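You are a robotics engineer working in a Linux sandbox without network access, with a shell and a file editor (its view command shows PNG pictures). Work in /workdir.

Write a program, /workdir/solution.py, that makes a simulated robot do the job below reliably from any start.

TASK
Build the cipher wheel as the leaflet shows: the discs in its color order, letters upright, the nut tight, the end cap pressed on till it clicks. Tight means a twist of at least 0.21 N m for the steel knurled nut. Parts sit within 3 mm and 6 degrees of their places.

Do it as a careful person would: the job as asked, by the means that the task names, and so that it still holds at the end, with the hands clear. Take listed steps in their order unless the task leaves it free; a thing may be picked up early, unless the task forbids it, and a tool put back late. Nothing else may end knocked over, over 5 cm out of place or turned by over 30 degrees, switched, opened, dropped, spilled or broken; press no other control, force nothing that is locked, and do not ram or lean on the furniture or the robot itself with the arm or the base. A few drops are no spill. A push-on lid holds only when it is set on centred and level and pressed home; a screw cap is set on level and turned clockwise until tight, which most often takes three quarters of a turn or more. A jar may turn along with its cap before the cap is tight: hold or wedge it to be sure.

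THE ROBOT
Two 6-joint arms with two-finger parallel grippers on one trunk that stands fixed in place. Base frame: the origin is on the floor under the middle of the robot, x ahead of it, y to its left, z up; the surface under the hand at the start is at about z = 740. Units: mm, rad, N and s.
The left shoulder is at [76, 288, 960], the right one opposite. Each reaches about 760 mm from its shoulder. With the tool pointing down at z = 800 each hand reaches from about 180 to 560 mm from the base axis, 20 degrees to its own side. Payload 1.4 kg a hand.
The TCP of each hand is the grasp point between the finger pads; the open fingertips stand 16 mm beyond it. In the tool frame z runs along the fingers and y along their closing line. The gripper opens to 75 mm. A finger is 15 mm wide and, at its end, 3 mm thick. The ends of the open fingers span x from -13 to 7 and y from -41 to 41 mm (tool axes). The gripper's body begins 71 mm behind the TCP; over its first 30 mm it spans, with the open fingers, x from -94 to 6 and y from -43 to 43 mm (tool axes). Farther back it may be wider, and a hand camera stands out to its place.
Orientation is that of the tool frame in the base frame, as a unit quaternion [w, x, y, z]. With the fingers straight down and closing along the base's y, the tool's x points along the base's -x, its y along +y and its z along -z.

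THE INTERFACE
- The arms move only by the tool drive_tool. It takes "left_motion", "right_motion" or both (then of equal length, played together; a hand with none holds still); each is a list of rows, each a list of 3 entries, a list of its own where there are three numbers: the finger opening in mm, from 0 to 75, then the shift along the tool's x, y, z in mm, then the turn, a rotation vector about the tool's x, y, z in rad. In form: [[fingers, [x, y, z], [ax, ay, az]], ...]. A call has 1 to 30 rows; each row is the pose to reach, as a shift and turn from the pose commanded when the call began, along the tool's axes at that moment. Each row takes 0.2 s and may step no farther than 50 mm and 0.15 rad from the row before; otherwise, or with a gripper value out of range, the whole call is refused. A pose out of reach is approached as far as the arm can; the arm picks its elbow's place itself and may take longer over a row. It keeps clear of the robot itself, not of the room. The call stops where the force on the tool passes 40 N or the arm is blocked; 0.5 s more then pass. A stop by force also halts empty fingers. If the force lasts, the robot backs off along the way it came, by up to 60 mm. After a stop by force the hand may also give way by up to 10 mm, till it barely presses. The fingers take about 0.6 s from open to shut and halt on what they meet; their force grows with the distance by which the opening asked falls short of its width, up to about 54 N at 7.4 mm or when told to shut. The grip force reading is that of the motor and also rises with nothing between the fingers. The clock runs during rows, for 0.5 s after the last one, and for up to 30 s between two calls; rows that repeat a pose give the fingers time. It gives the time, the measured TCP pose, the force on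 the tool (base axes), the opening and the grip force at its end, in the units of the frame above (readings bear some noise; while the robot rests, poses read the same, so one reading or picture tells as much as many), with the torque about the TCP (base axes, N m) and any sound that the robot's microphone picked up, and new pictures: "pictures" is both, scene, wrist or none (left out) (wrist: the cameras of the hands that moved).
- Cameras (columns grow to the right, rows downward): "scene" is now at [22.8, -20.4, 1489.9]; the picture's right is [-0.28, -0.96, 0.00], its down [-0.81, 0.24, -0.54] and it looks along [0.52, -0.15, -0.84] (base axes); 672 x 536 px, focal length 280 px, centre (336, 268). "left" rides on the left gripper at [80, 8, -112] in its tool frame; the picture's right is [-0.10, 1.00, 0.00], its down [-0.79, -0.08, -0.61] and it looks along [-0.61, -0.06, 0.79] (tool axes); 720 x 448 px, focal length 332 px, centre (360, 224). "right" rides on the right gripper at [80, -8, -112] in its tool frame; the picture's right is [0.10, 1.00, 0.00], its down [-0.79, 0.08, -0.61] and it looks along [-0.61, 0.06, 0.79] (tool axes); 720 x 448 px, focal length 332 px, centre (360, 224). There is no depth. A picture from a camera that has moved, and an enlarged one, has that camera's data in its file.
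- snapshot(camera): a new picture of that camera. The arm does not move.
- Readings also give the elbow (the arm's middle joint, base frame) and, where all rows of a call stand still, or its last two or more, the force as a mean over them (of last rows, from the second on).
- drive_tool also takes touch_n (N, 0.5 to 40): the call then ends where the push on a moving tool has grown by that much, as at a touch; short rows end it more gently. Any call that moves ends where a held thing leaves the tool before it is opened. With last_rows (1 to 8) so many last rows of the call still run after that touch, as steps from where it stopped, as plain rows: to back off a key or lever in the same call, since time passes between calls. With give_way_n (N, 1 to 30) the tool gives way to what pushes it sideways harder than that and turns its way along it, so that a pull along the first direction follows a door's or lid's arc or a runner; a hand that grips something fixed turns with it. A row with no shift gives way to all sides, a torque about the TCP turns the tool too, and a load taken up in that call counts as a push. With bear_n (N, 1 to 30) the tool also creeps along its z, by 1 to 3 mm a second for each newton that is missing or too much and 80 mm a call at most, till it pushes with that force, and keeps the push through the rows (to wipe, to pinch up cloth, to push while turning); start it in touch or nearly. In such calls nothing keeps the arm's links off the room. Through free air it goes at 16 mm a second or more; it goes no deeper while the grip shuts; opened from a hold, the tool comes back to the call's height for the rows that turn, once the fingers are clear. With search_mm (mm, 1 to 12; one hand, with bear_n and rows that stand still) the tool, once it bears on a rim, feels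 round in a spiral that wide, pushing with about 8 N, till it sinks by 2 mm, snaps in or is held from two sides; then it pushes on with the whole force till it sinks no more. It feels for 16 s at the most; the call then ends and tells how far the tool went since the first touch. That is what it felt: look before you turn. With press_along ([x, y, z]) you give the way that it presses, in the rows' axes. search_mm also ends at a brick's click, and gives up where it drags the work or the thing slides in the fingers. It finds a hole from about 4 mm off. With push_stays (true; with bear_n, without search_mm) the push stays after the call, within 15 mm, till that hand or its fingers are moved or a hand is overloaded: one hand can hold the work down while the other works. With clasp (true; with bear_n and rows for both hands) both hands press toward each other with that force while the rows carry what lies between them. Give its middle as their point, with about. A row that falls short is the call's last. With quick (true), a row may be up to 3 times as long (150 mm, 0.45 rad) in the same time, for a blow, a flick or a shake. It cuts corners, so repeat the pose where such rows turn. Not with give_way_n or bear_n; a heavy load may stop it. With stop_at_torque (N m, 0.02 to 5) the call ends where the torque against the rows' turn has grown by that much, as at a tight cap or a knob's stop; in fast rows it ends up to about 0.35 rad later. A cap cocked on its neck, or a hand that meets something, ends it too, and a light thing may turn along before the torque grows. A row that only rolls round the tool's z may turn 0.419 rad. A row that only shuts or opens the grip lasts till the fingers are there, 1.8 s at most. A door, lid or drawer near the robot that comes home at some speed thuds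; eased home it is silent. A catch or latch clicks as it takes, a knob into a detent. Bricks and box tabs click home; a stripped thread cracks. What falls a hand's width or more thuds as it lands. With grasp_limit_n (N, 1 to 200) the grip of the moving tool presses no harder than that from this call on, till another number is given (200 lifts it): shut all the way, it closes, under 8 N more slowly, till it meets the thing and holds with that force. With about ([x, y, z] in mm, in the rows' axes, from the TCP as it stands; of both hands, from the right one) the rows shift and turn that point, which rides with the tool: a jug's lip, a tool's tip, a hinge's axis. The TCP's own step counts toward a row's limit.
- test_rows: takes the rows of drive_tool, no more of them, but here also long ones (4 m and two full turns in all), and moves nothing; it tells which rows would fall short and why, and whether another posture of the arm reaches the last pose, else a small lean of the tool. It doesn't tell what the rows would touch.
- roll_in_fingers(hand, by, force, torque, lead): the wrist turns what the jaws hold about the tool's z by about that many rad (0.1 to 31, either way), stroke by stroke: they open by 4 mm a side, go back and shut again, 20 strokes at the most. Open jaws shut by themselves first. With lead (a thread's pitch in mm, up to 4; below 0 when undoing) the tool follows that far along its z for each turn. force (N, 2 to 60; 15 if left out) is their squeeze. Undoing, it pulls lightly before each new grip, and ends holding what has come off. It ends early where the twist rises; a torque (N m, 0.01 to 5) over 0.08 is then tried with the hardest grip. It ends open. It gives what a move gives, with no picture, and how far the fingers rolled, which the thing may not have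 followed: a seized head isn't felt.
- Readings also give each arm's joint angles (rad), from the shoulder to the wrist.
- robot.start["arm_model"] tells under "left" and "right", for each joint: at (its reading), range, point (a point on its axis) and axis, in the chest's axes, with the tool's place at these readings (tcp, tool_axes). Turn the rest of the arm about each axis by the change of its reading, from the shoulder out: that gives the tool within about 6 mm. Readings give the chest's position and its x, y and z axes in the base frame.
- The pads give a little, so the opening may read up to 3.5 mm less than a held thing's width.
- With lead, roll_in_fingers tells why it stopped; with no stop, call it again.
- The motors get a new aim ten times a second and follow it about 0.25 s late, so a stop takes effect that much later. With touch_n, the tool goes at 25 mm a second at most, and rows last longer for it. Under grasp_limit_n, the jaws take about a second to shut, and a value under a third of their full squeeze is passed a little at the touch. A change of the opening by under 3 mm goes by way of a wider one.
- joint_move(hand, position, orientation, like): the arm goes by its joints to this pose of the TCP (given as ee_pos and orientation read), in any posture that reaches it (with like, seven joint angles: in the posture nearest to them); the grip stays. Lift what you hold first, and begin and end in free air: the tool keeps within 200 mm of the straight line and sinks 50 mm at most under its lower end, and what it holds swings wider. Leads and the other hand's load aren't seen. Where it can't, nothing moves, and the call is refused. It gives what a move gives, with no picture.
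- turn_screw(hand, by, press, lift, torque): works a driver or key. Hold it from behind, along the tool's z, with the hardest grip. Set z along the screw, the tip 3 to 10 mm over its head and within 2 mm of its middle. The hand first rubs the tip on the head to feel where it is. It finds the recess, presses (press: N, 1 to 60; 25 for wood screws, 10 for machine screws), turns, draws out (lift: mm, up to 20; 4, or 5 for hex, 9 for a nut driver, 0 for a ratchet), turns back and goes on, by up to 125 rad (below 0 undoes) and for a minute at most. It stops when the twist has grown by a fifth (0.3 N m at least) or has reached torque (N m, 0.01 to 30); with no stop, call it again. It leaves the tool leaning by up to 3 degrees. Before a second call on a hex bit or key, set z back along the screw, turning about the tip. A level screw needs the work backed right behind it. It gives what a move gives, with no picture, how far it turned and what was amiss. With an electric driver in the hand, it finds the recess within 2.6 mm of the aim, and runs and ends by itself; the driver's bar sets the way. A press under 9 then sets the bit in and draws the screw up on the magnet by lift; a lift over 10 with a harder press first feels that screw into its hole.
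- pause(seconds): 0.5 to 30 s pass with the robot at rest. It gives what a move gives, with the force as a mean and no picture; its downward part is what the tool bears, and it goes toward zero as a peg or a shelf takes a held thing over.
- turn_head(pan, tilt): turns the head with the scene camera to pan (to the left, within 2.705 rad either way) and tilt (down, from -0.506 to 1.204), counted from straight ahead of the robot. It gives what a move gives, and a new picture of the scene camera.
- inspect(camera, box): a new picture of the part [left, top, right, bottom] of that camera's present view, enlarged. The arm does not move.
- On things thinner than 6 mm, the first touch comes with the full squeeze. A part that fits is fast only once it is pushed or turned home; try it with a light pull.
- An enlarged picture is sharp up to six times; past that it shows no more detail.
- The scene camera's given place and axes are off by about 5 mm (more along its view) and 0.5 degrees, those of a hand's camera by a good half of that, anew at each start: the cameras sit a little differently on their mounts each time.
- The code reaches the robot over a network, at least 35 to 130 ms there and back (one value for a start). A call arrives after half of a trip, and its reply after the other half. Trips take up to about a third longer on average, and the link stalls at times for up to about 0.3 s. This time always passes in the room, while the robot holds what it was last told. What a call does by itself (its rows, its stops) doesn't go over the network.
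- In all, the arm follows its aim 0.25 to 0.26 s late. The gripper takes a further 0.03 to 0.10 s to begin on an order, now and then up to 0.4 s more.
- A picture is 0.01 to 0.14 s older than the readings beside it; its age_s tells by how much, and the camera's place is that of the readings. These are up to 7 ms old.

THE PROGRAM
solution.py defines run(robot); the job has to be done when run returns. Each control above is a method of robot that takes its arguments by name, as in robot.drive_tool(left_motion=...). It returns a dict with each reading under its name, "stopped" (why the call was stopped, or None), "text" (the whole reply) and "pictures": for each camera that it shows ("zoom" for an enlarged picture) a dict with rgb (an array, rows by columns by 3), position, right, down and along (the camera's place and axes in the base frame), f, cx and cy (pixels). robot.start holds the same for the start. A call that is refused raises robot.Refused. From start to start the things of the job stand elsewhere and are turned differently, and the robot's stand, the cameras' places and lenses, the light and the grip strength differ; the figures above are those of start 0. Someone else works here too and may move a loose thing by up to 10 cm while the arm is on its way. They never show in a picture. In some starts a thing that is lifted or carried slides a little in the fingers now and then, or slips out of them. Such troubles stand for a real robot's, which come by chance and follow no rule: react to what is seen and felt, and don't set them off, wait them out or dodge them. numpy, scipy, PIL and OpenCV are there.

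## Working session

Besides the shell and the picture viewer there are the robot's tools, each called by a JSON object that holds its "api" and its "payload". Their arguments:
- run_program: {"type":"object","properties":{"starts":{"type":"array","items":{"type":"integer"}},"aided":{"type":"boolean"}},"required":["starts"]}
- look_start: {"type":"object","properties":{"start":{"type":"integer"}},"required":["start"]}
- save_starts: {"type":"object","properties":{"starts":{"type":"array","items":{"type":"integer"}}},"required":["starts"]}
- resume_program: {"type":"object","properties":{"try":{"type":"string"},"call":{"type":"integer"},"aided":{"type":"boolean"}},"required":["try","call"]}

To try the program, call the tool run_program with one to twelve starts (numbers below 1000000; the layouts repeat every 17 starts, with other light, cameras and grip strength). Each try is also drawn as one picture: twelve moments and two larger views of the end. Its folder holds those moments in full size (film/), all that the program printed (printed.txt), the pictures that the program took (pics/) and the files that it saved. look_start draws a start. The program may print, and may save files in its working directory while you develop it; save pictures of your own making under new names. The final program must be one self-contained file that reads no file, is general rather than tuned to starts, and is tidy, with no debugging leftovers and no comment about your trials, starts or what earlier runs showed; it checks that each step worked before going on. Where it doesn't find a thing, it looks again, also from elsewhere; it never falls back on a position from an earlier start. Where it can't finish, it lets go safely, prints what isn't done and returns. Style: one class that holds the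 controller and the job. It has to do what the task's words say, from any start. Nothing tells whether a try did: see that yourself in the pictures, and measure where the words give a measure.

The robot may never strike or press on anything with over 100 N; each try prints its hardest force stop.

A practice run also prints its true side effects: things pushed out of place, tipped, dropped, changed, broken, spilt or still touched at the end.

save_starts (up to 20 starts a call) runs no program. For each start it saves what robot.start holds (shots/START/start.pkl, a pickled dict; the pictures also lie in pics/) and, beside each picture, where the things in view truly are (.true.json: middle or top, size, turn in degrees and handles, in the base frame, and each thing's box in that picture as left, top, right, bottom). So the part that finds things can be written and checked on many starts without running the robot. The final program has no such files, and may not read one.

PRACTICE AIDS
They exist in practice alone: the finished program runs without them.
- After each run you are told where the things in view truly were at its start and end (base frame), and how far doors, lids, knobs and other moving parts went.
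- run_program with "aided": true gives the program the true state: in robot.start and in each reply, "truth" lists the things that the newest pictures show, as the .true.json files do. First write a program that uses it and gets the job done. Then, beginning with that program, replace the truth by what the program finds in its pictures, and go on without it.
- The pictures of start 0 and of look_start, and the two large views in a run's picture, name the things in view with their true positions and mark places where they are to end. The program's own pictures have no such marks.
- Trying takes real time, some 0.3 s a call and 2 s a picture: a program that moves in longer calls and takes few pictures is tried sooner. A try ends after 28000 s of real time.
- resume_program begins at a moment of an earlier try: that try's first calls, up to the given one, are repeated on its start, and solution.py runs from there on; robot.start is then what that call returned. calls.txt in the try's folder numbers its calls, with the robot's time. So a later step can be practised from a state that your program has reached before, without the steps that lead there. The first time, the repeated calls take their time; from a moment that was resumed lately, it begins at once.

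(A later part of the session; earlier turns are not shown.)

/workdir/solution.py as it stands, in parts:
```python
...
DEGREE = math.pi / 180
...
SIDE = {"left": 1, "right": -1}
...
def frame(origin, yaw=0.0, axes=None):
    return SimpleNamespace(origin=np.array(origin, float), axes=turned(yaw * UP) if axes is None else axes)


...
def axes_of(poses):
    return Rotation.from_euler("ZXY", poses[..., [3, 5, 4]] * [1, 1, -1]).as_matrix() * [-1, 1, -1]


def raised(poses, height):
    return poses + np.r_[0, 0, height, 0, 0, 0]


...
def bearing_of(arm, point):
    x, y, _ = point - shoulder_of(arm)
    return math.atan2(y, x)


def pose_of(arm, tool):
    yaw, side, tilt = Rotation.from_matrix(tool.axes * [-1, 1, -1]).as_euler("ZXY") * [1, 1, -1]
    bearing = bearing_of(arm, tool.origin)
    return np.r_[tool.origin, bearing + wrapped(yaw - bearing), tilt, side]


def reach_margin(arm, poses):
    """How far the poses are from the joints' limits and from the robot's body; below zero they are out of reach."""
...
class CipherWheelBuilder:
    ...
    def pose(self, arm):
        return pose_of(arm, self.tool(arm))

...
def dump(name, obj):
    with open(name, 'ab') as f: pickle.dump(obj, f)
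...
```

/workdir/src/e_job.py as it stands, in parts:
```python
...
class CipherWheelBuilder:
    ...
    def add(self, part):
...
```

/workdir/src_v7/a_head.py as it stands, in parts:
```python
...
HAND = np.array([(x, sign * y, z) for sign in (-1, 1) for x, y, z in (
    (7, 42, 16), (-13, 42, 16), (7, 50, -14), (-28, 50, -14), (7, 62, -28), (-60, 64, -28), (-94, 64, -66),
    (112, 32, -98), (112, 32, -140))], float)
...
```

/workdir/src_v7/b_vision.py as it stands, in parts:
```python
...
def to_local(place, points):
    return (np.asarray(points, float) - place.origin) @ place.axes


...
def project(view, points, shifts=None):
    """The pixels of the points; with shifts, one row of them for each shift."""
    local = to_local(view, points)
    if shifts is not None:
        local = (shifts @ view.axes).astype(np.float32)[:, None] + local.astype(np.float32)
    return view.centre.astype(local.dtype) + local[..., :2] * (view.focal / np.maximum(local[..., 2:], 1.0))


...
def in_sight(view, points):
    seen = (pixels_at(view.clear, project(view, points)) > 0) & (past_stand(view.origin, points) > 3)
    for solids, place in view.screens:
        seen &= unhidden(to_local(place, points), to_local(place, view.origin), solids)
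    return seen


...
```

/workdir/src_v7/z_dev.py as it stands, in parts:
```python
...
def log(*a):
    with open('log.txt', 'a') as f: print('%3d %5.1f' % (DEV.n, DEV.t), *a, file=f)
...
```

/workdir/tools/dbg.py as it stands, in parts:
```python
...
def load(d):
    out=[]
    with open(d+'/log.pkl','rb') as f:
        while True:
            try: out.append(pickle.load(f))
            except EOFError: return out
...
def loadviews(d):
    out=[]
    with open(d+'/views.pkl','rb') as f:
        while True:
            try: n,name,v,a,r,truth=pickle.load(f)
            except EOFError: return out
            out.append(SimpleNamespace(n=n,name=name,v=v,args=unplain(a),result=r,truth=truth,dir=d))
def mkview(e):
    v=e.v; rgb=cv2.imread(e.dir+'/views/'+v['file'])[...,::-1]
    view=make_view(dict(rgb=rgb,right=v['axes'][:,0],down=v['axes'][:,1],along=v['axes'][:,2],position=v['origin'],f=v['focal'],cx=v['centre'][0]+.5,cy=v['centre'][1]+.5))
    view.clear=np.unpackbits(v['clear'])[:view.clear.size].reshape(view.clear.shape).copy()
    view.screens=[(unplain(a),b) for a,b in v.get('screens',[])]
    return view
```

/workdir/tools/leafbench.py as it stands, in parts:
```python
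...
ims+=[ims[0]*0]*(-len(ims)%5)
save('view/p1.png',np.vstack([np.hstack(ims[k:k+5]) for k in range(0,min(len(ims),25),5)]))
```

```bash
cd /workdir; cat src/[a-y]_*.py > solution.py; cat >> solution.py <<'E'

import re, pickle
def run(robot):
    st=robot.start; rng=np.random.default_rng(1); out=[]
    for name,side in SIDE.items():
        arm=SimpleNamespace(name=name,side=side,lean=np.eye(3),shift=np.zeros(3))
        w,x,y,z=st[name+'_orientation']; R=Rotation.from_quat([x,y,z,w]).as_matrix(); p0=np.array(st[name+'_ee_pos'])
        now=pose_of(arm,frame(p0,axes=R))
        def row(pose,o): return [o,list(map(float,(pose[:3]-p0)@R)),list(map(float,Rotation.from_matrix(R.T@axes_of(pose)).as_rotvec()))]
        n=0
        while n<350:
            yy=rng.uniform(-200,400)*side; zz=rng.choice([757,757,757,780,820,860,900])
            a=np.array([330,yy,zz,0,rng.uniform(-30,40)*DEGREE,0]); b=a.copy(); b[0]=120
            a[3]=b[3]=bearing_of(arm,np.array([220,yy,0]))+rng.uniform(-115,115)*DEGREE
            P=np.tile(a,(180,1)); P[:,0]=np.arange(330,150,-1); mm=reach_margin(arm,P)
            ok=np.nonzero(mm>8)[0]
            if not len(ok): continue
            a=P[ok[0]]
            o=rng.choice([30,52,66]).item()
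            mid=(now+raised(a,60))/2
            try: r=robot.test_rows(**{name+'_motion':[row(mid,o),row(raised(a,30),o),row(a,o),row(b,o)]})
            except robot.Refused as e: continue
            out.append((name,a,b,o,r['text'])); n+=1
    pickle.dump(out,open('probe.pkl','wb'))
E
python3 -m py_compile solution.py
```

```text
(no output)
```

{"api": "run_program", "payload": {"starts": [3004], "aided": true}}

```text
start 3004: the program ran to its end; ended at 65 s after 700 calls; force stops 0; side effects: none; picture: runs/027_start3004/film.png
truly, at the start (base frame, mm): green iron foot middle [414.0, 14.0, 810.0], turned -16.0 degrees; blue cipher disc middle [257.0, -117.0, 746.0], turned 67.0 degrees; yellow cipher disc middle [377.0, 323.0, 746.0], turned -19.0 degrees; red cipher disc middle [215.0, 298.0, 746.0], turned -163.0 degrees; white cipher disc middle [188.0, 73.0, 746.0], turned 162.0 degrees; purple cipher disc middle [408.0, 128.0, 746.0], turned -118.0 degrees; orange cipher disc middle [284.0, 131.0, 746.0], turned 18.0 degrees; teal cipher disc middle [288.0, 236.0, 746.0], turned 99.0 degrees; brass post middle [398.0, -118.0, 799.0], turned 80.0 degrees; brass post middle [390.0, -165.0, 799.0], turned 80.0 degrees; maple bridge middle [294.0, 2.0, 745.0], turned 102.0 degrees; steel knurled nut middle [217.0, 137.0, 747.0], turned 92.0 degrees; white end cap middle [224.0, 232.0, 750.0], turned -16.0 degrees; brass thumb nut middle [275.0, 344.0, 747.0], turned 90.0 degrees; letter block middle [330.0, 390.0, 756.0], turned -87.0 degrees; post holder middle [394.0, -141.0, 748.0], turned -100.0 degrees
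truly, at the end (base frame, mm): green iron foot middle [414.0, 14.0, 810.0], turned -16.0 degrees; blue cipher disc middle [257.0, -117.0, 746.0], turned 67.0 degrees; yellow cipher disc middle [377.0, 323.0, 746.0], turned -19.0 degrees; red cipher disc middle [215.0, 298.0, 746.0], turned -163.0 degrees; white cipher disc middle [188.0, 73.0, 746.0], turned 162.0 degrees; purple cipher disc middle [408.0, 128.0, 746.0], turned -118.0 degrees; orange cipher disc middle [284.0, 131.0, 746.0], turned 18.0 degrees; teal cipher disc middle [288.0, 236.0, 746.0], turned 99.0 degrees; brass post middle [398.0, -118.0, 799.0], turned 80.0 degrees; brass post middle [390.0, -165.0, 799.0], turned 80.0 degrees; maple bridge middle [294.0, 2.0, 745.0], turned 102.0 degrees; steel knurled nut middle [217.0, 137.0, 747.0], turned 92.0 degrees; white end cap middle [224.0, 232.0, 750.0], turned -16.0 degrees; brass thumb nut middle [275.0, 344.0, 747.0], turned 90.0 degrees; letter block middle [330.0, 390.0, 756.0], turned -87.0 degrees; post holder middle [394.0, -141.0, 748.0], turned -100.0 degrees
```

```bash
cd /workdir; cat > tools/body3.py <<'E'
exec(open('/workdir/tools/dbg.py').read())
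import re,collections
out=pickle.load(open('runs/027_start3004/probe.pkl','rb'))
kinds=collections.Counter(); data=[]
for name,a,b,o,t in out:
    early=re.search(r'row ([123]): ([^;]*); short by ([\d.]+) mm',t)
    m=re.search(r"row 4: ([^;]*); short by ([\d.]+) mm and ([\d.]+)",t)
    kinds[(early and early[1]+early[2][:25], m and m[1][:30])]+=1
    if not early and m and 'body' in m[1]:
        p=b.copy(); p[0]+=float(m[2]); data.append((SIDE[name],p,o,a[0]))
if __name__=='__main__':
  for k,v in kinds.most_common(): print(v,k)
  err=[]
  for side,p,o,x0 in data:
    arm=SimpleNamespace(side=side,lean=np.eye(3),shift=np.zeros(3))
    err.append(reach_margin(arm,p[None])[0])
  err=np.array(err); print(np.percentile(err,[0,10,25,50,75,90,95,100]))
  for i in np.argsort(-err)[:40]:
    side,p,o,x0=data[i]; print(side,p[:3],np.degrees(p[3:5]),o,'margin %.0f'%err[i])
E
python3 tools/body3.py; python3 - <<'E'
import pickle
o=pickle.load(open('/workdir/runs/027_start3004/probe.pkl','rb')); print(o[0][4][:600])
E
```

```text
458 (None, "the arm would meet the robot's")
112 ('2the arm would meet the ot', None)
73 ('1the arm would meet the ot', None)
21 (None, None)
12 ('2joint 4 at its end (1 is ', None)
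9 (None, 'joint 6 at its end (1 is at th')
8 (None, 'the arm would meet the other a')
5 ('1joint 4 at its end (1 is ', None)
1 ('2joint 6 at its end (1 is ', None)
1 ('3the arm would meet the ot', None)
[-52.7  -22.29 -13.41  -5.81  -1.62   0.94   3.23  10.86]
-1 [ 260.   -100.14  780.  ] [138.36  14.06] 30 margin 11
-1 [195.   -64.11 860.  ] [36.32 38.78] 52 margin 8
-1 [ 180.   -140.04  860.  ] [12.3  30.45] 66 margin 7
-1 [ 251.   -166.64  780.  ] [135.82  20.34] 52 margin 7
-1 [216.   -81.88 860.  ] [112.11 -21.48] 30 margin 7
1 [262.   242.69 820.  ] [-134.68   -6.48] 52 margin 6
-1 [ 215.   -152.42  820.  ] [151.71  19.56] 66 margin 6
-1 [ 214.   -265.81  860.  ] [109.88 -19.36] 30 margin 6
1 [242.    93.88 757.  ] [-142.52   30.74] 66 margin 6
-1 [208.   -88.49 860.  ] [136.95  -8.71] 66 margin 6
1 [223.   126.46 820.  ] [-135.87   16.1 ] 52 margin 6
-1 [188.    43.74 860.  ] [-26.7   32.68] 66 margin 6
-1 [ 243.   -129.71  757.  ] [132.25  31.98] 30 margin 5
-1 [194.   -66.93 860.  ] [-34.39  26.7 ] 30 margin 5
-1 [ 228.  -294.9  820. ] [115.98  13.18] 30 margin 5
-1 [236.   131.94 757.  ] [79.37 38.52] 52 margin 5
-1 [ 245.   -396.75  757.  ] [-121.03   29.56] 66 margin 4
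-1 [242.   -56.79 757.  ] [126.64  33.93] 30 margin 4
1 [210.   336.83 860.  ] [124.9  -10.97] 30 margin 4
-1 [245.  -95.9 757. ] [119.21  28.48] 52 margin 4
-1 [187.   -75.94 860.  ] [-23.89  22.66] 66 margin 4
1 [215.   129.34 820.  ] [-146.41   20.4 ] 52 margin 4
-1 [ 245.   -289.66  780.  ] [-108.05   18.42] 66 margin 3
1 [243.   176.47 780.  ] [-103.87   17.84] 30 margin 3
1 [239.   120.56 757.  ] [-128.53   36.25] 30 margin 3
-1 [210.   -88.37 860.  ] [122.9  -8.6] 52 margin 3
-1 [ 239.   -351.64  757.  ] [-100.99   29.82] 66 margin 3
-1 [284.     1.64 820.  ] [141.98 -15.3 ] 52 margin 3
1 [204.   247.57 860.  ] [58.04 26.44] 30 margin 3
1 [224.   126.04 820.  ] [-145.91   10.74] 52 margin 3
-1 [239.   -29.24 757.  ] [101.09  27.58] 30 margin 2
1 [240.   385.32 757.  ] [103.41  27.49] 66 margin 2
1 [235.    40.69 757.  ] [-134.18   38.19] 52 margin 2
1 [213.   367.59 820.  ] [-26.5  26.3] 52 margin 2
-1 [240.   118.49 757.  ] [124.48  34.02] 30 margin 2
1 [208.    77.45 860.  ] [-78.02  37.62] 30 margin 2
-1 [178.    82.26 860.  ] [-10.42  14.47] 52 margin 2
-1 [ 230.   -359.69  780.  ] [88.33  9.27] 30 margin 2
1 [231.   187.43 757.  ] [-85.3   28.49] 66 margin 2
-1 [ 231.   -107.91  757.  ] [84.31 22.33] 30 margin 2
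left hand would fall short: row 4 (row 4: the arm would meet the robot's body; short by 84.0 mm and 0.0 rad; no clear posture reaches the last pose from here)
```

```bash
cd /workdir; cat > tools/body4.py <<'E'
import sys
__name__='x'
exec(open('/workdir/tools/body3.py').read())
D0=[(side,p,o) for side,p,o,x0 in data]+[(-1,p,66) for p in np.load('dev/body.npy')]
f=open('/workdir/runs/026_start3004/log.pkl','rb')
arm=SimpleNamespace(side=-1,lean=np.eye(3),shift=np.zeros(3))
extra=[]
while True:
    try: n,name,r,kw=pickle.load(f)
    except EOFError: break
    if n in (108,121,133,147,161,174,188):
        w,x,y,z=r['right_orientation']; p=pose_of(arm,frame(r['right_ee_pos'],axes=Rotation.from_quat([x,y,z,w]).as_matrix()))
        extra.append((-1,p,52)); h=p[:3]+HAND@axes_of(p).T
        print(p[:3],np.degrees(p[3:]),reach_margin(arm,p[None]),reach_margin(arm,raised(p,757-p[2])[None]), h[np.argmin((h-[166,0,856])[:,[0,2]].max(1))])
pickle.dump(D0+extra,open('dev/body2.pkl','wb'))
E
python3 tools/body4.py
```

```text
[220.7 132.3 782.3] [169.54  26.16  -0.4 ] [2.19] [1.23] [168.19  76.55 833.43]
[222.  134.2 780.9] [169.4   26.05  -0.49] [3.25] [1.02] [169.25  78.51 831.85]
[222.7 132.8 780.7] [169.54  26.16  -0.4 ] [4.19] [1.23] [170.19  77.05 831.83]
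[222.4 131.1 774.5] [179.51  26.13  -0.59] [5.11] [0.99] [180.31  66.93 825.4 ]
[223.7 132.8 779.3] [169.68  26.26  -0.3 ] [5.43] [1.44] [171.43  76.99 830.62]
[220.1 134.8 775.9] [179.48  26.24  -0.23] [6.97] [1.5] [178.08  70.97 827.28]
[221.4 134.1 782.1] [169.32  26.04  -0.36] [2.58] [1.16] [168.58  78.61 833.2 ]
```

```bash
cd /workdir; cat > tools/body5.py <<'E'
exec(open('/workdir/tools/dbg.py').read())
from scipy.optimize import least_squares
D=pickle.load(open('dev/body2.pkl','rb'))
side=np.array([d[0] for d in D]); P=np.array([d[1] for d in D]); O=np.array([d[2] for d in D])
A=axes_of(P); sh=np.c_[60+0*side,300*side,960+0*side]
def parts(H,front=166,top=856):
    hand=P[:,None,:3]+H@np.swapaxes(A,1,2)
    e=(hand-[front,0,top])[...,[0,2]]
    return e
H0=HAND[9:]
def full(h): return np.vstack([h*[1,-1,1],h])
e=parts(full(H0)); m=e.max(2); k=m.argmin(1)%9; mm=m.min(1)
arm=lambda s:SimpleNamespace(side=s,lean=np.eye(3),shift=np.zeros(3))
tot=np.array([reach_margin(arm(s),p[None])[0] for s,p in zip(side,P)])
isstand=abs(tot-mm)<1e-6
print('stand-limited',isstand.sum(),'of',len(P))
for j in range(9):
    s=isstand&(k==j)
    if s.any():
        viaz=e[np.arange(len(P)),m.argmin(1)].argmax(1)==1
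        print(H0[j],s.sum(),'x-lim',np.percentile(mm[s&~viaz],[0,10,50,90,100]) if (s&~viaz).any() else '', 'z-lim',np.percentile(mm[s&viaz],[0,10,50,90,100]) if (s&viaz).any() else '')
print('others',np.percentile(tot[~isstand],[0,10,50,90,100]))
for o in (30,52,66): print(o,np.percentile(mm[isstand&(O==o)],[0,10,50,90,100]))
E
python3 tools/body5.py
```

```text
stand-limited 479 of 635
[ 7. 42. 16.] 91 x-lim [-29.73 -13.77  -1.56   2.13   7.8 ] z-lim [-2. -2. -2. -2. -2.]
[-13.  42.  16.] 25 x-lim [-4.96 -2.8  -0.76  3.9   6.14] z-lim [-6.27 -5.46 -2.21 -1.07 -0.78]
[  7.  50. -14.] 1 x-lim  z-lim [-32. -32. -32. -32. -32.]
[-28.  50. -14.] 8 x-lim [-1.32 -0.5   0.62  5.88  6.2 ] z-lim [6.78 6.78 6.78 6.78 6.78]
[  7.  62. -28.] 115 x-lim [-31.99  -7.7   -4.44  -0.41   4.84] z-lim [-9.87 -7.84 -7.26 -7.2  -7.15]
[-60.  64. -28.] 42 x-lim [-10.16  -5.26   1.62   4.78   7.03] z-lim [-5.86 -5.85 -0.41  4.04  4.94]
[-94.  64. -66.] 62 x-lim [-25.09  -5.28  -0.98   0.78   2.02] z-lim [-0.09  0.42  1.15  6.79 10.86]
[112.  32. -98.] 101 x-lim [-50.21 -26.98 -14.95  -8.51  -2.79] z-lim [-22.22 -14.13  -4.54  -1.    -0.71]
[ 112.   32. -140.] 34 x-lim [-38.48 -32.11 -18.79 -10.78   0.4 ] z-lim [-30.91 -30.07 -19.45 -14.65  -7.32]
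others [-104.    -55.35  -18.15   -3.47    6.97]
30 [-44.12 -17.69  -4.66   2.31  10.86]
52 [-37.2  -16.28  -4.95   2.83   7.8 ]
66 [-50.21 -18.76  -2.71   1.1    7.08]
```

```bash
cd /workdir; grep -n -E "!!|EXP|== |look_at|search_table|locate_fallen_post|plan " runs/026_start3003/log.txt | cut -c1-210 | grep -v -E "search_table (green|grey|maple|steel|white|yellow)" | head -70
```

```text
1:  0   0.0 == survey
15:  6  12.0 == get_ready
37: 11  44.7 == survey
55: 15  53.1 == add first post
60: 15  53.1     plan right cost 0.7 tilt 5 take yaw 8
61: 15  53.1     plan right cost 0.7 tilt 5 take yaw 8
62: 15  53.1     plan right cost 0.7 tilt 5 take yaw 8
74: 20  70.2 EXP drop first post 1 20
76: 21  77.4 !! peek the first post has slipped out of the fingers
77: 21  77.4 == back_off
80: 23  79.6 == survey
94: 28  86.8     search_table brass  0.1s
96: 28  86.8     search_table brass 0.17@311,-233 0.15@298,-232 0.4s
97: 28  86.8 == add first post
101: 28  86.8  - look_at
105: 29  98.8  - look_at
111: 30 102.2  - look_at
114: 31 106.0     search_table brass 0.18@343,-239 0.13@352,-251 0.4s
173: 31 106.0     locate_fallen_post m 0.34 from [ 343.6 -239.4  792.6] to [ 334.2 -247.5  796.6] axis [-13.   13.9  98.2] true [([411.0, -199.0, 799.0], 0, 94.0), ([342.0, -238.0, 747.0], 90, 66.0)] 4.1s
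232: 31 106.0     locate_fallen_post m 0.26 from [ 352.8 -251.5  792.6] to [ 340.9 -250.6  792.3] axis [ 0.1  8.4 99.6] true [([411.0, -199.0, 799.0], 0, 94.0), ([342.0, -238.0, 747.0], 90, 66.0)] 4.1s
291: 31 106.0     locate_fallen_post m 0.02 from [ 415.7 -257.3  799. ] to [ 414.6 -256.8  798.7] axis [ -0.1  -0.9 100. ] true [([411.0, -199.0, 799.0], 0, 94.0), ([342.0, -238.0, 747.0], 90, 66.0)] 4.3s
292: 31 106.0  - look_at
295: 32 120.8     search_table brass 0.13@378,-117 0.13@362,-115 0.4s
354: 32 120.8     locate_fallen_post m 0.19 from [ 378.9 -117.3  792.6] to [ 369.  -115.4  792.6] axis [-7.7  6.5 99.5] true [([411.0, -199.0, 799.0], 0, 94.0), ([342.0, -238.0, 747.0], 90, 66.0)] 4.3s
413: 32 120.8     locate_fallen_post m 0.19 from [ 362.2 -115.2  792.6] to [ 357.6 -117.4  792.5] axis [ 7.3  7.1 99.5] true [([411.0, -199.0, 799.0], 0, 94.0), ([342.0, -238.0, 747.0], 90, 66.0)] 4.3s
436: 32 120.8     locate_fallen_post m 0.00 from [ 415.7 -257.3  799. ] to [ 415.7 -257.3  799. ] axis [  0.   0. 100.] true [([411.0, -199.0, 799.0], 0, 94.0), ([342.0, -238.0, 747.0], 90, 66.0)] 3.1s
437: 32 120.8  - look_at
440: 33 135.7     search_table brass 0.21@295,-238 0.17@286,-230 0.3s
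499: 33 135.7     locate_fallen_post m 0.39 from [ 295.7 -238.4  792.6] to [ 306.5 -245.8  796.4] axis [-15.5  -0.6  98.8] true [([411.0, -199.0, 799.0], 0, 94.0), ([342.0, -238.0, 747.0], 90, 66.0)] 4.2s
558: 33 135.7     locate_fallen_post m 0.38 from [ 286.6 -230.2  792.6] to [ 293.9 -240.4  800.8] axis [ 1.4 -8.8 99.6] true [([411.0, -199.0, 799.0], 0, 94.0), ([342.0, -238.0, 747.0], 90, 66.0)] 4.4s
617: 33 135.7     locate_fallen_post m 0.08 from [ 415.7 -257.3  799. ] to [ 420.3 -269.7  815.8] axis [-9.3 27.6 95.7] true [([411.0, -199.0, 799.0], 0, 94.0), ([342.0, -238.0, 747.0], 90, 66.0)] 4.3s
618: 33 135.7  - look_at
621: 34 151.0     search_table brass 0.13@362,-257 0.08@385,-367 0.3s
680: 34 151.0     locate_fallen_post m 0.27 from [ 362.5 -257.1  792.6] to [ 360.5 -245.9  792.8] axis [ 5.5  6.1 99.7] true [([411.0, -199.0, 799.0], 0, 94.0), ([342.0, -238.0, 747.0], 90, 66.0)] 4.1s
739: 34 151.0     locate_fallen_post m 0.27 from [ 385.1 -367.1  792.6] to [ 382.6 -363.   796.5] axis [-19.5   0.4  98.1] true [([411.0, -199.0, 799.0], 0, 94.0), ([342.0, -238.0, 747.0], 90, 66.0)] 4.0s
798: 34 151.0     locate_fallen_post m 0.19 from [ 415.7 -257.3  799. ] to [ 412.  -247.9  811. ] axis [-31.7  -3.2  94.8] true [([411.0, -199.0, 799.0], 0, 94.0), ([342.0, -238.0, 747.0], 90, 66.0)] 4.5s
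799: 34 151.0  - look_at
802: 35 166.1     search_table brass 0.33@304,-238 0.31@288,-232 0.3s
861: 35 166.1     locate_fallen_post m 0.36 from [ 304.6 -239.1  792.7] to [ 298.8 -236.7  796.4] axis [ -1.2  -1.8 100. ] true [([411.0, -199.0, 799.0], 0, 94.0), ([342.0, -238.0, 747.0], 90, 66.0)] 4.1s
920: 35 166.1     locate_fallen_post m 0.37 from [ 288.6 -232.4  792.6] to [ 291.3 -233.3  796.5] axis [-17.8   5.5  98.3] true [([411.0, -199.0, 799.0], 0, 94.0), ([342.0, -238.0, 747.0], 90, 66.0)] 4.0s
979: 35 166.1     locate_fallen_post m 0.07 from [ 415.7 -257.3  799. ] to [ 404.6 -268.2  798.6] axis [-3.  27.5 96.1] true [([411.0, -199.0, 799.0], 0, 94.0), ([342.0, -238.0, 747.0], 90, 66.0)] 4.0s
980: 35 166.1  - look_at
984: 37 186.6     search_table brass 0.15@371,15 0.14@391,15 0.4s
1043: 37 186.6     locate_fallen_post m 0.21 from [371.6  15.4 792.5] to [380.3  15.9 796.2] axis [-8.   5.7 99.5] true [([411.0, -199.0, 799.0], 0, 94.0), ([342.0, -238.0, 747.0], 90, 66.0)] 4.2s
1102: 37 186.6     locate_fallen_post m 0.21 from [391.3  15.7 792.6] to [380.   16.1 800.3] axis [-6.1  5.5 99.7] true [([411.0, -199.0, 799.0], 0, 94.0), ([342.0, -238.0, 747.0], 90, 66.0)] 4.1s
1161: 37 186.6     locate_fallen_post m 0.10 from [ 415.7 -257.3  799. ] to [ 420.3 -258.1  811.4] axis [ 15.5 -20.3  96.7] true [([411.0, -199.0, 799.0], 0, 94.0), ([342.0, -238.0, 747.0], 90, 66.0)] 3.9s
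1162: 37 186.6  - look_at
1165: 38 201.2     search_table brass 0.10@348,23 0.06@298,-64 0.3s
1224: 38 201.2     locate_fallen_post m 0.21 from [348.6  23.8 792.9] to [356.2  25.1 796.8] axis [-7.2 19.  97.9] true [([411.0, -199.0, 799.0], 0, 94.0), ([342.0, -238.0, 747.0], 90, 66.0)] 3.7s
1283: 38 201.2     locate_fallen_post m 0.13 from [298.1 -64.6 792.5] to [301.8 -65.6 808.7] axis [-23.2  -8.3  96.9] true [([411.0, -199.0, 799.0], 0, 94.0), ([342.0, -238.0, 747.0], 90, 66.0)] 3.5s
1285: 38 201.2     locate_fallen_post m 0.00 from [ 415.7 -257.3  799. ] to [ 415.7 -257.3  799. ] axis [  0.   0. 100.] true [([411.0, -199.0, 799.0], 0, 94.0), ([342.0, -238.0, 747.0], 90, 66.0)] 2.3s
1286: 38 201.2 !! require the first post is not to be seen
1287: 38 201.2 == back_off
1290: 40 213.1 == survey
1303: 44 218.2     search_table brass  0.1s
1305: 44 218.2     search_table brass 0.17@311,-233 0.14@298,-232 0.7s
1306: 44 218.2 == add first post
1310: 44 218.2  - look_at
1314: 45 230.3  - look_at
1320: 46 233.6  - look_at
1323: 47 237.7     search_table brass 0.15@352,-124 0.09@342,-236 0.4s
1382: 47 237.7     locate_fallen_post m 0.21 from [ 352.5 -124.4  792.7] to [ 348.7 -123.9  792.7] axis [ 0.7 -8.6 99.6] true [([411.0, -199.0, 799.0], 0, 94.0), ([342.0, -238.0, 747.0], 90, 66.0)] 4.0s
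1441: 47 237.7     locate_fallen_post m 0.38 from [ 342.4 -236.6  792.6] to [ 331.7 -232.2  792.6] axis [-7.3 25.  96.5] true [([411.0, -199.0, 799.0], 0, 94.0), ([342.0, -238.0, 747.0], 90, 66.0)] 4.1s
1500: 47 237.7     locate_fallen_post m 0.08 from [ 415.6 -257.3  799. ] to [ 406.3 -265.9  799.3] axis [-19.1 -14.4  97.1] true [([411.0, -199.0, 799.0], 0, 94.0), ([342.0, -238.0, 747.0], 90, 66.0)] 4.1s
1501: 47 237.7  - look_at
1504: 48 253.4     search_table brass 0.05@469,89 0.04@462,78 0.4s
1563: 48 253.4     locate_fallen_post m 0.05 from [469.3  90.  792.6] to [469.2  89.9 792.6] axis [  0.1  -0.1 100. ] true [([411.0, -199.0, 799.0], 0, 94.0), ([342.0, -238.0, 747.0], 90, 66.0)] 3.8s
1622: 48 253.4     locate_fallen_post m 0.04 from [463.   78.6 792.6] to [463.1  78.8 792.7] axis [  0.4  -0.2 100. ] true [([411.0, -199.0, 799.0], 0, 94.0), ([342.0, -238.0, 747.0], 90, 66.0)] 4.0s
1624: 48 253.4     locate_fallen_post m 0.00 from [ 415.6 -257.3  799. ] to [ 415.6 -257.3  799. ] axis [  0.   0. 100.] true [([411.0, -199.0, 799.0], 0, 94.0), ([342.0, -238.0, 747.0], 90, 66.0)] 2.4s
1625: 48 253.4  - look_at
```

View /workdir/runs/026_start3003/film.png

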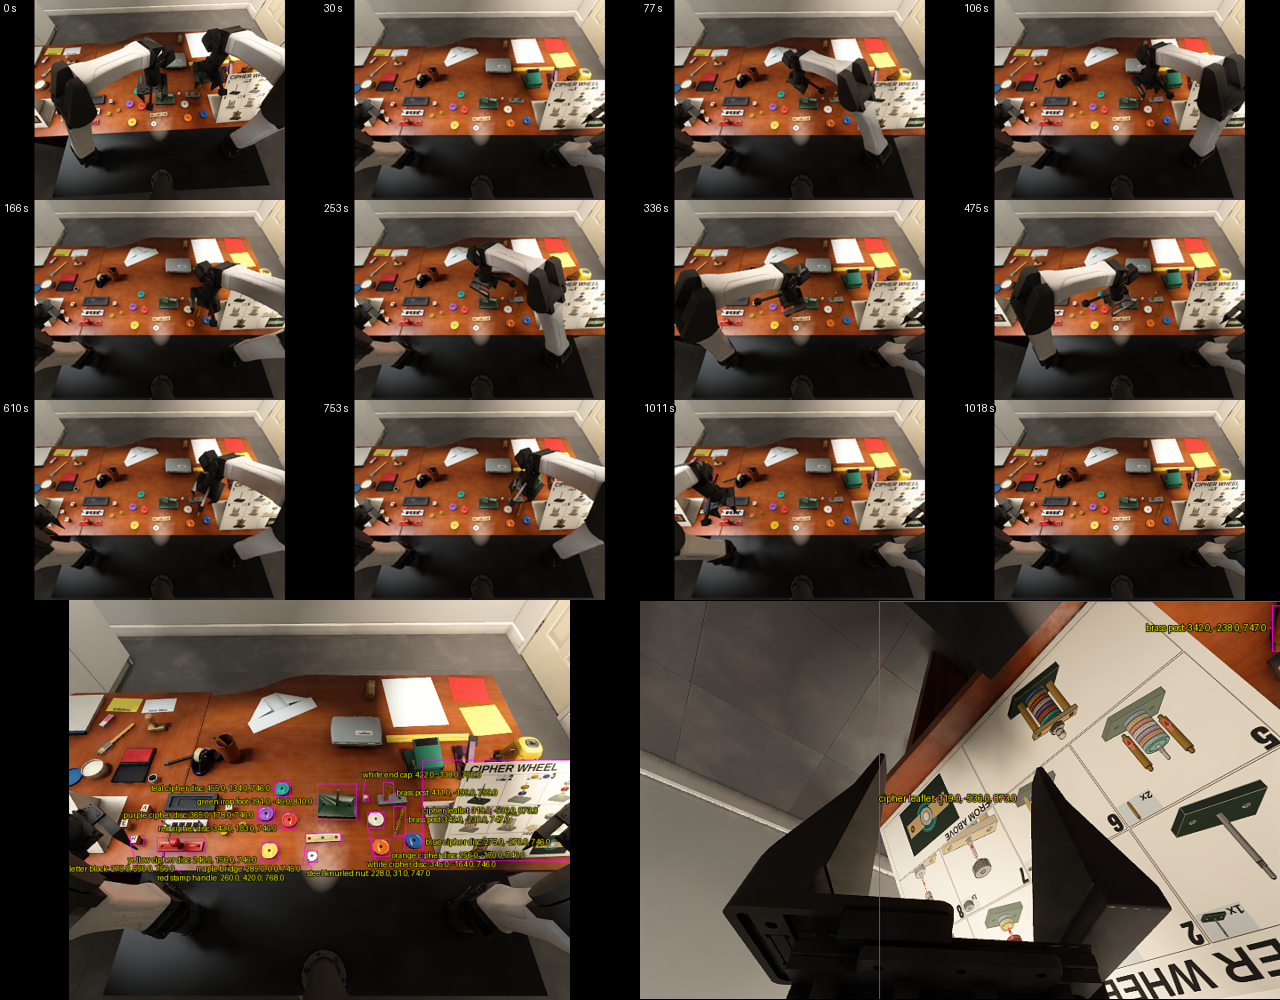

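```bash
cd /workdir; cat tools/dbg.py; cat tools/p3.py | head -40; ls runs/026_start3003/views | head -30
```

```text
import sys,pickle,glob,json,time,numpy as np,cv2,math
np.set_printoptions(precision=2,suppress=True,linewidth=170)
for f in sorted(glob.glob('/workdir/src/[a-y]_*.py')): exec(compile(open(f).read(),f,'exec'))
def load(d):
    out=[]
    with open(d+'/log.pkl','rb') as f:
        while True:
            try: out.append(pickle.load(f))
            except EOFError: return out
def canvas(view,scale=2):
    im=(view.rgb*255).astype(np.uint8)
    return cv2.resize(im,None,fx=scale,fy=scale,interpolation=cv2.INTER_CUBIC)
def dots(img,view,P,col=(255,0,255),r=12):
    scale=img.shape[0]/view.rgb.shape[0]
    for u in (project(view,P)+.5)*scale-.5:
        if abs(u).max()<1e4: cv2.circle(img,(int(u[0]*16),int(u[1]*16)),r,col,-1,cv2.LINE_AA,4)
def show(img,view,solids,place,col=(255,0,255)):
    dots(img,view,to_world(place,visible_edges(view,solids,place,3)[0]),col)
def save(f,img): cv2.imwrite(f,img[...,::-1])
def qm(q): return Rotation.from_quat([q[1],q[2],q[3],q[0]]).as_matrix()
def unplain(x):
    if isinstance(x,tuple) and len(x)==2 and x[0]=='Solid': return Solid(*x[1])
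    if isinstance(x,list): return [unplain(v) for v in x]
    return x
def loadviews(d):
    out=[]
    with open(d+'/views.pkl','rb') as f:
        while True:
            try: n,name,v,a,r,truth=pickle.load(f)
            except EOFError: return out
            out.append(SimpleNamespace(n=n,name=name,v=v,args=unplain(a),result=r,truth=truth,dir=d))
def mkview(e):
    v=e.v; rgb=cv2.imread(e.dir+'/views/'+v['file'])[...,::-1]
    view=make_view(dict(rgb=rgb,right=v['axes'][:,0],down=v['axes'][:,1],along=v['axes'][:,2],position=v['origin'],f=v['focal'],cx=v['centre'][0]+.5,cy=v['centre'][1]+.5))
    view.clear=np.unpackbits(v['clear'])[:view.clear.size].reshape(view.clear.shape).copy()
    view.screens=[(unplain(a),b) for a,b in v.get('screens',[])]
    return view
exec(open('/workdir/tools/dbg.py').read())
L={n:r for n,name,r,kw in load('runs/016_start34')}
for e in [e for e in loadviews('runs/016_start34') if e.name=='fit_held' and e.n in (126,127,129,137,139,141,166,168,169,178,179,180)]:
    view=mkview(e); tool,solids,guess,_=e.args
    tips=fit_fingertips(view,tool,L[e.n]['right_finger_gap']/2) 
    view.clear[:]=1
    tips=fit_fingertips(view,tool,L[e.n]['right_finger_gap']/2) 
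    print(e.n,'cam in tool',to_local(tool,view.origin),np.degrees(Rotation.from_matrix(tool.axes.T@view.axes).as_rotvec()),'tips',to_local(tool,tips.origin),'q %.2f'%tips.quality,'part',to_local(tool,e.result.origin))
v006_0.png
v006_1.png
v007_2.png
v009_3.png
v010_4.png
v011_5.png
v015_6.png
v015_7.png
v016_8.png
v018_9.png
v020_10.png
v028_11.png
v028_12.png
v029_13.png
v030_14.png
v031_15.png
v032_16.png
v033_17.png
v034_18.png
v035_19.png
v037_20.png
v038_21.png
v044_22.png
v044_23.png
v045_24.png
v046_25.png
v047_26.png
v048_27.png
v049_28.png
v050_29.png
```

```bash
cd /workdir; cat > tools/lying.py <<'E'
exec(open('/workdir/tools/dbg.py').read())
# gather all views with a lying post in sight, by the truth
items=[]
for d in sorted(glob.glob('runs/02[3-6]_start*')):
    try: V=loadviews(d)
    except Exception: continue
    seen=set()
    for e in V:
        if e.v['file'] in seen: continue
        seen.add(e.v['file'])
        for t in e.truth:
            if 'brass post' in t['name'] and t['tilt']>60 and t['centre'][2]<775:
                v=SimpleNamespace(origin=e.v['origin'],axes=e.v['axes'],focal=e.v['focal'],centre=e.v['centre'])
                u=project(v,np.array([t['centre']],float))[0]
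                if (u>30).all() and (u<2*v.centre-30).all() and to_local(v,t['centre'])[2]>50: items.append((d,e,t,u))
print(len(items))
pickle.dump([(d,e.n,e.v,t,u) for d,e,t,u in items],open('dev/lying.pkl','wb'))
import collections
by=collections.defaultdict(list)
for it in items: by[it[0]].append(it)
tiles=[]
for d,its in by.items():
    print(d,len(its),its[0][2])
    for k in np.unique(np.linspace(0,len(its)-1,5).astype(int)):
        _,e,t,u=its[k]; im=cv2.imread(d+'/views/'+e.v['file']); s=e.v['focal']/np.linalg.norm(e.v['origin']-t['centre'])
        c=cv2.getRectSubPix(im,(int(150*s),int(150*s)),tuple(map(float,u))); c=cv2.resize(c,(160,160),interpolation=cv2.INTER_AREA)
        cv2.putText(c,d[5:8]+' '+d[14:]+' %d'%e.n,(2,12),0,0.4,(255,255,0)); tiles.append(c)
while len(tiles)%10: tiles.append(tiles[0]*0)
cv2.imwrite('view/p1.png',np.vstack([np.hstack(tiles[i:i+10]) for i in range(0,len(tiles),10)]))
E
python3 tools/lying.py | cut -c1-250
```

```text
237
runs/023_start2004 10 {'name': 'brass post', 'centre': [282.0, -64.0, 747.0], 'size': [14.0, 14.0, 106.0], 'yaw': 128.0, 'tilt': 90, 'foot_top_z': [738.0, 756.0]}
runs/023_start2007 6 {'name': 'brass post', 'centre': [582.0, 255.0, 747.0], 'size': [14.0, 14.0, 106.0], 'yaw': 99.0, 'tilt': 90, 'foot_top_z': [738.0, 756.0]}
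runs/023_start2010 12 {'name': 'brass post', 'centre': [547.0, 266.0, 747.0], 'size': [14.0, 14.0, 106.0], 'yaw': 91.0, 'tilt': 90, 'foot_top_z': [737.0, 757.0]}
runs/023_start2011 12 {'name': 'brass post', 'centre': [456.0, -64.0, 747.0], 'size': [14.0, 14.0, 106.0], 'yaw': 131.0, 'tilt': 90, 'foot_top_z': [738.0, 756.0]}
runs/025_start3000 2 {'name': 'brass post', 'centre': [482.0, -194.0, 747.0], 'size': [14.0, 14.0, 106.0], 'yaw': -105.0, 'tilt': 90, 'foot_top_z': [739.0, 755.0]}
runs/025_start3001 4 {'name': 'brass post', 'centre': [505.0, -88.0, 747.0], 'size': [14.0, 14.0, 106.0], 'yaw': 148.0, 'tilt': 90, 'foot_top_z': [739.0, 755.0]}
runs/025_start3002 3 {'name': 'brass post', 'centre': [477.0, -83.0, 747.0], 'size': [14.0, 14.0, 106.0], 'yaw': 167.0, 'tilt': 90, 'foot_top_z': [740.0, 754.0]}
runs/025_start3003 4 {'name': 'brass post', 'centre': [465.0, -260.0, 753.0], 'size': [14.0, 14.0, 106.0], 'yaw': 74.0, 'tilt': 99, 'foot_top_z': [737.0, 769.0]}
runs/025_start3004 2 {'name': 'brass post', 'centre': [408.0, -64.0, 747.0], 'size': [14.0, 14.0, 106.0], 'yaw': 81.0, 'tilt': 90, 'foot_top_z': [738.0, 756.0]}
runs/025_start3005 47 {'name': 'brass post', 'centre': [390.0, -42.0, 747.0], 'size': [14.0, 14.0, 106.0], 'yaw': 110.0, 'tilt': 90, 'foot_top_z': [739.0, 755.0]}
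runs/026_start3000 21 {'name': 'brass post', 'centre': [524.0, -134.0, 755.0], 'size': [14.0, 14.0, 106.0], 'yaw': 42.0, 'tilt': 79, 'foot_top_z': [737.0, 773.0]}
runs/026_start3001 17 {'name': 'brass post', 'centre': [465.0, 11.0, 764.0], 'size': [14.0, 14.0, 106.0], 'yaw': 167.0, 'tilt': 90, 'foot_top_z': [755.0, 774.0]}
runs/026_start3002 7 {'name': 'brass post', 'centre': [382.0, -73.0, 764.0], 'size': [14.0, 14.0, 106.0], 'yaw': -135.0, 'tilt': 90, 'foot_top_z': [755.0, 774.0]}
runs/026_start3003 40 {'name': 'brass post', 'centre': [342.0, -238.0, 747.0], 'size': [14.0, 14.0, 106.0], 'yaw': 66.0, 'tilt': 90, 'foot_top_z': [737.0, 757.0]}
runs/026_start3005 50 {'name': 'brass post', 'centre': [402.0, 17.0, 759.0], 'size': [14.0, 14.0, 106.0], 'yaw': 40.0, 'tilt': 90, 'foot_top_z': [749.0, 769.0]}
```

View /workdir/view/p1.png

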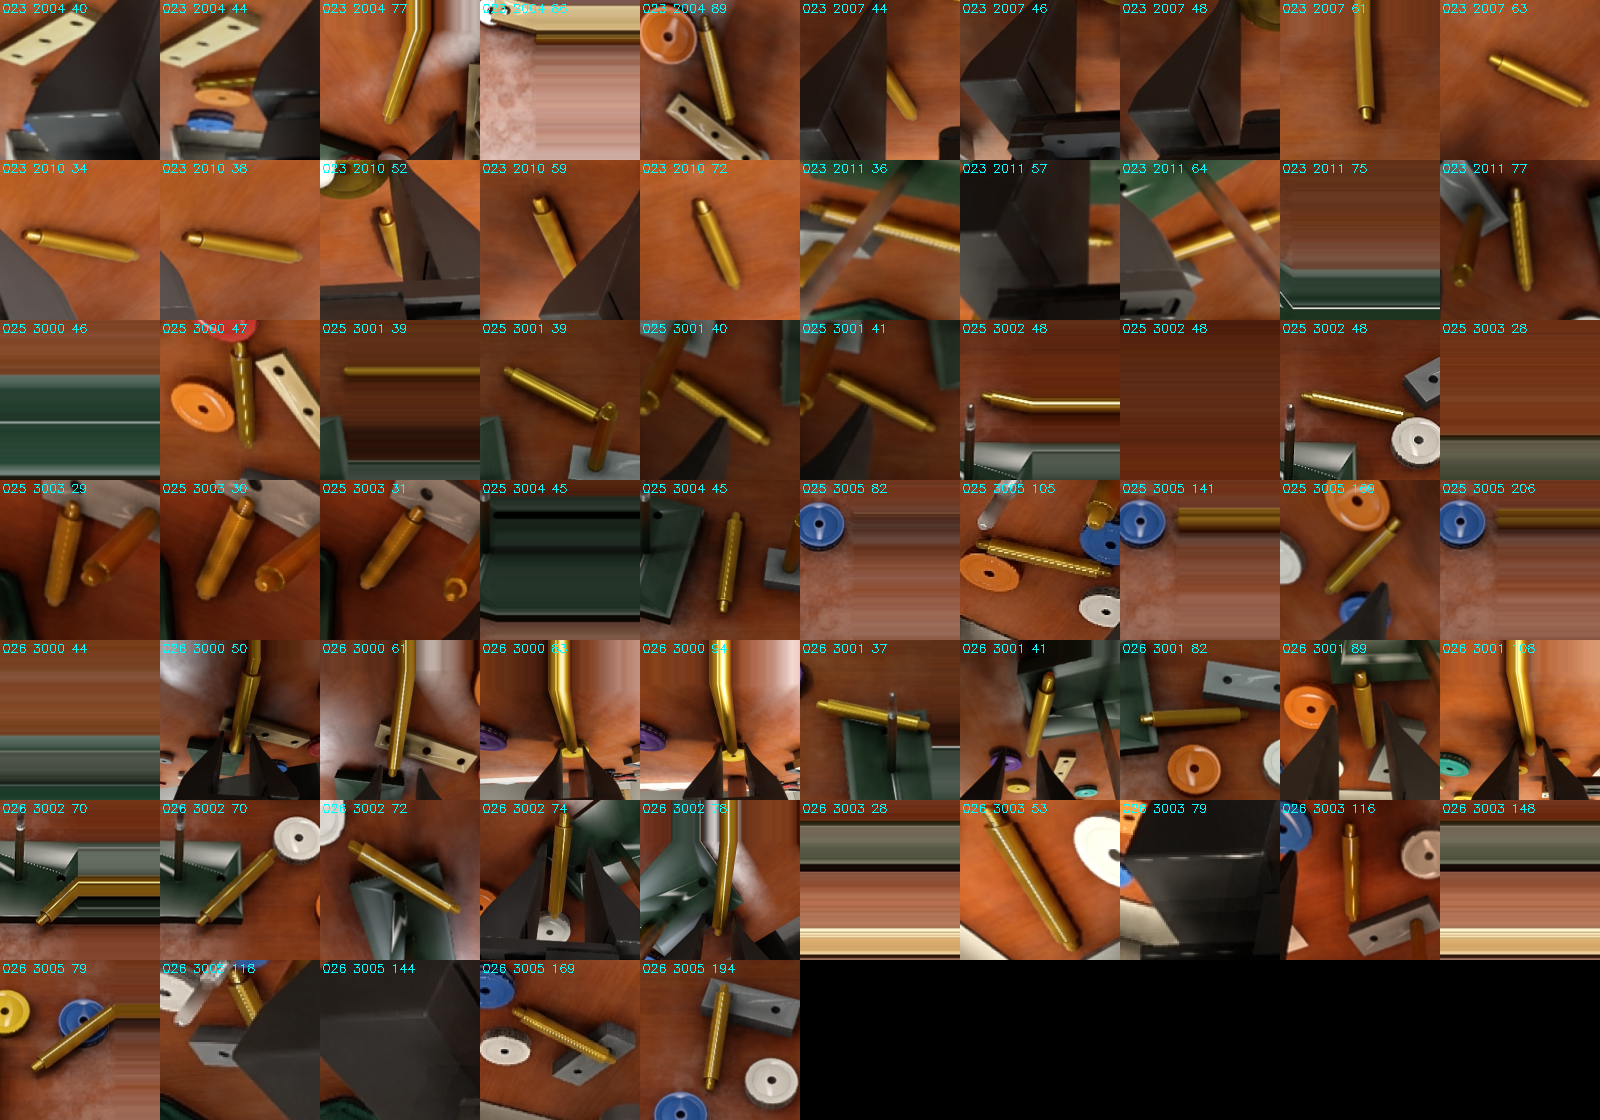

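```bash
cd /workdir; cat > tools/lying2.py <<'E'
exec(open('/workdir/tools/dbg.py').read())
items=pickle.load(open('dev/lying.pkl','rb'))
import collections
by=collections.defaultdict(list)
for d,n,v,t,u in items:
    view=mkview(SimpleNamespace(v=v,dir=d))
    c=np.array(t['centre'],float)
    if not in_sight(view,c[None])[0]: continue
    # colours in a window round the post: the most yellow tenth against the median
    s=view.focal/np.linalg.norm(view.origin-c); r=int(30*s); x,y=map(int,u)
    w=view.hsv[max(y-r,0):y+r,max(x-r,0):x+r].reshape(-1,3); w=w[(w[:,1]>.5)&(w[:,0]<70)&(w[:,2]>.15)]
    if len(w)<50: continue
    by[d].append((np.percentile(w[:,0],20),np.percentile(w[:,0],90),v['focal']>400))
for d,a in by.items():
    a=np.array(a); print(d,len(a),'table',np.percentile(a[:,0],[10,50,90]),'post',np.percentile(a[:,1],[10,50,90]))
E
python3 tools/lying2.py
```

```text
runs/023_start2004 7 table [16.14 18.71 19.83] post [37.24 39.85 42.29]
runs/023_start2007 3 table [18.89 19.22 19.48] post [40.34 40.6  40.82]
runs/023_start2010 11 table [18.72 20.45 20.82] post [38.92 40.1  40.82]
runs/023_start2011 7 table [16.08 20.65 21.01] post [35.11 37.39 44.18]
runs/025_start3000 1 table [17.64 17.64 17.64] post [38.99 38.99 38.99]
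runs/025_start3001 3 table [18.46 18.59 19.37] post [43.02 43.32 45.1 ]
runs/025_start3002 1 table [16.51 16.51 16.51] post [36.1 36.1 36.1]
runs/025_start3003 3 table [14.01 14.21 14.88] post [32.26 32.27 32.64]
runs/025_start3004 1 table [15.84 15.84 15.84] post [40.58 40.58 40.58]
runs/025_start3005 33 table [16.3  18.17 19.57] post [37.32 40.3  41.92]
runs/026_start3000 19 table [15.54 17.3  19.42] post [38.74 40.23 41.72]
runs/026_start3001 16 table [16.03 19.26 20.67] post [37.48 40.55 46.15]
runs/026_start3002 6 table [15.44 23.69 35.59] post [39.25 40.49 42.46]
runs/026_start3003 26 table [13.01 15.62 19.92] post [29.87 31.26 38.67]
runs/026_start3005 32 table [15.46 16.46 18.37] post [37.96 39.98 42.14]
```

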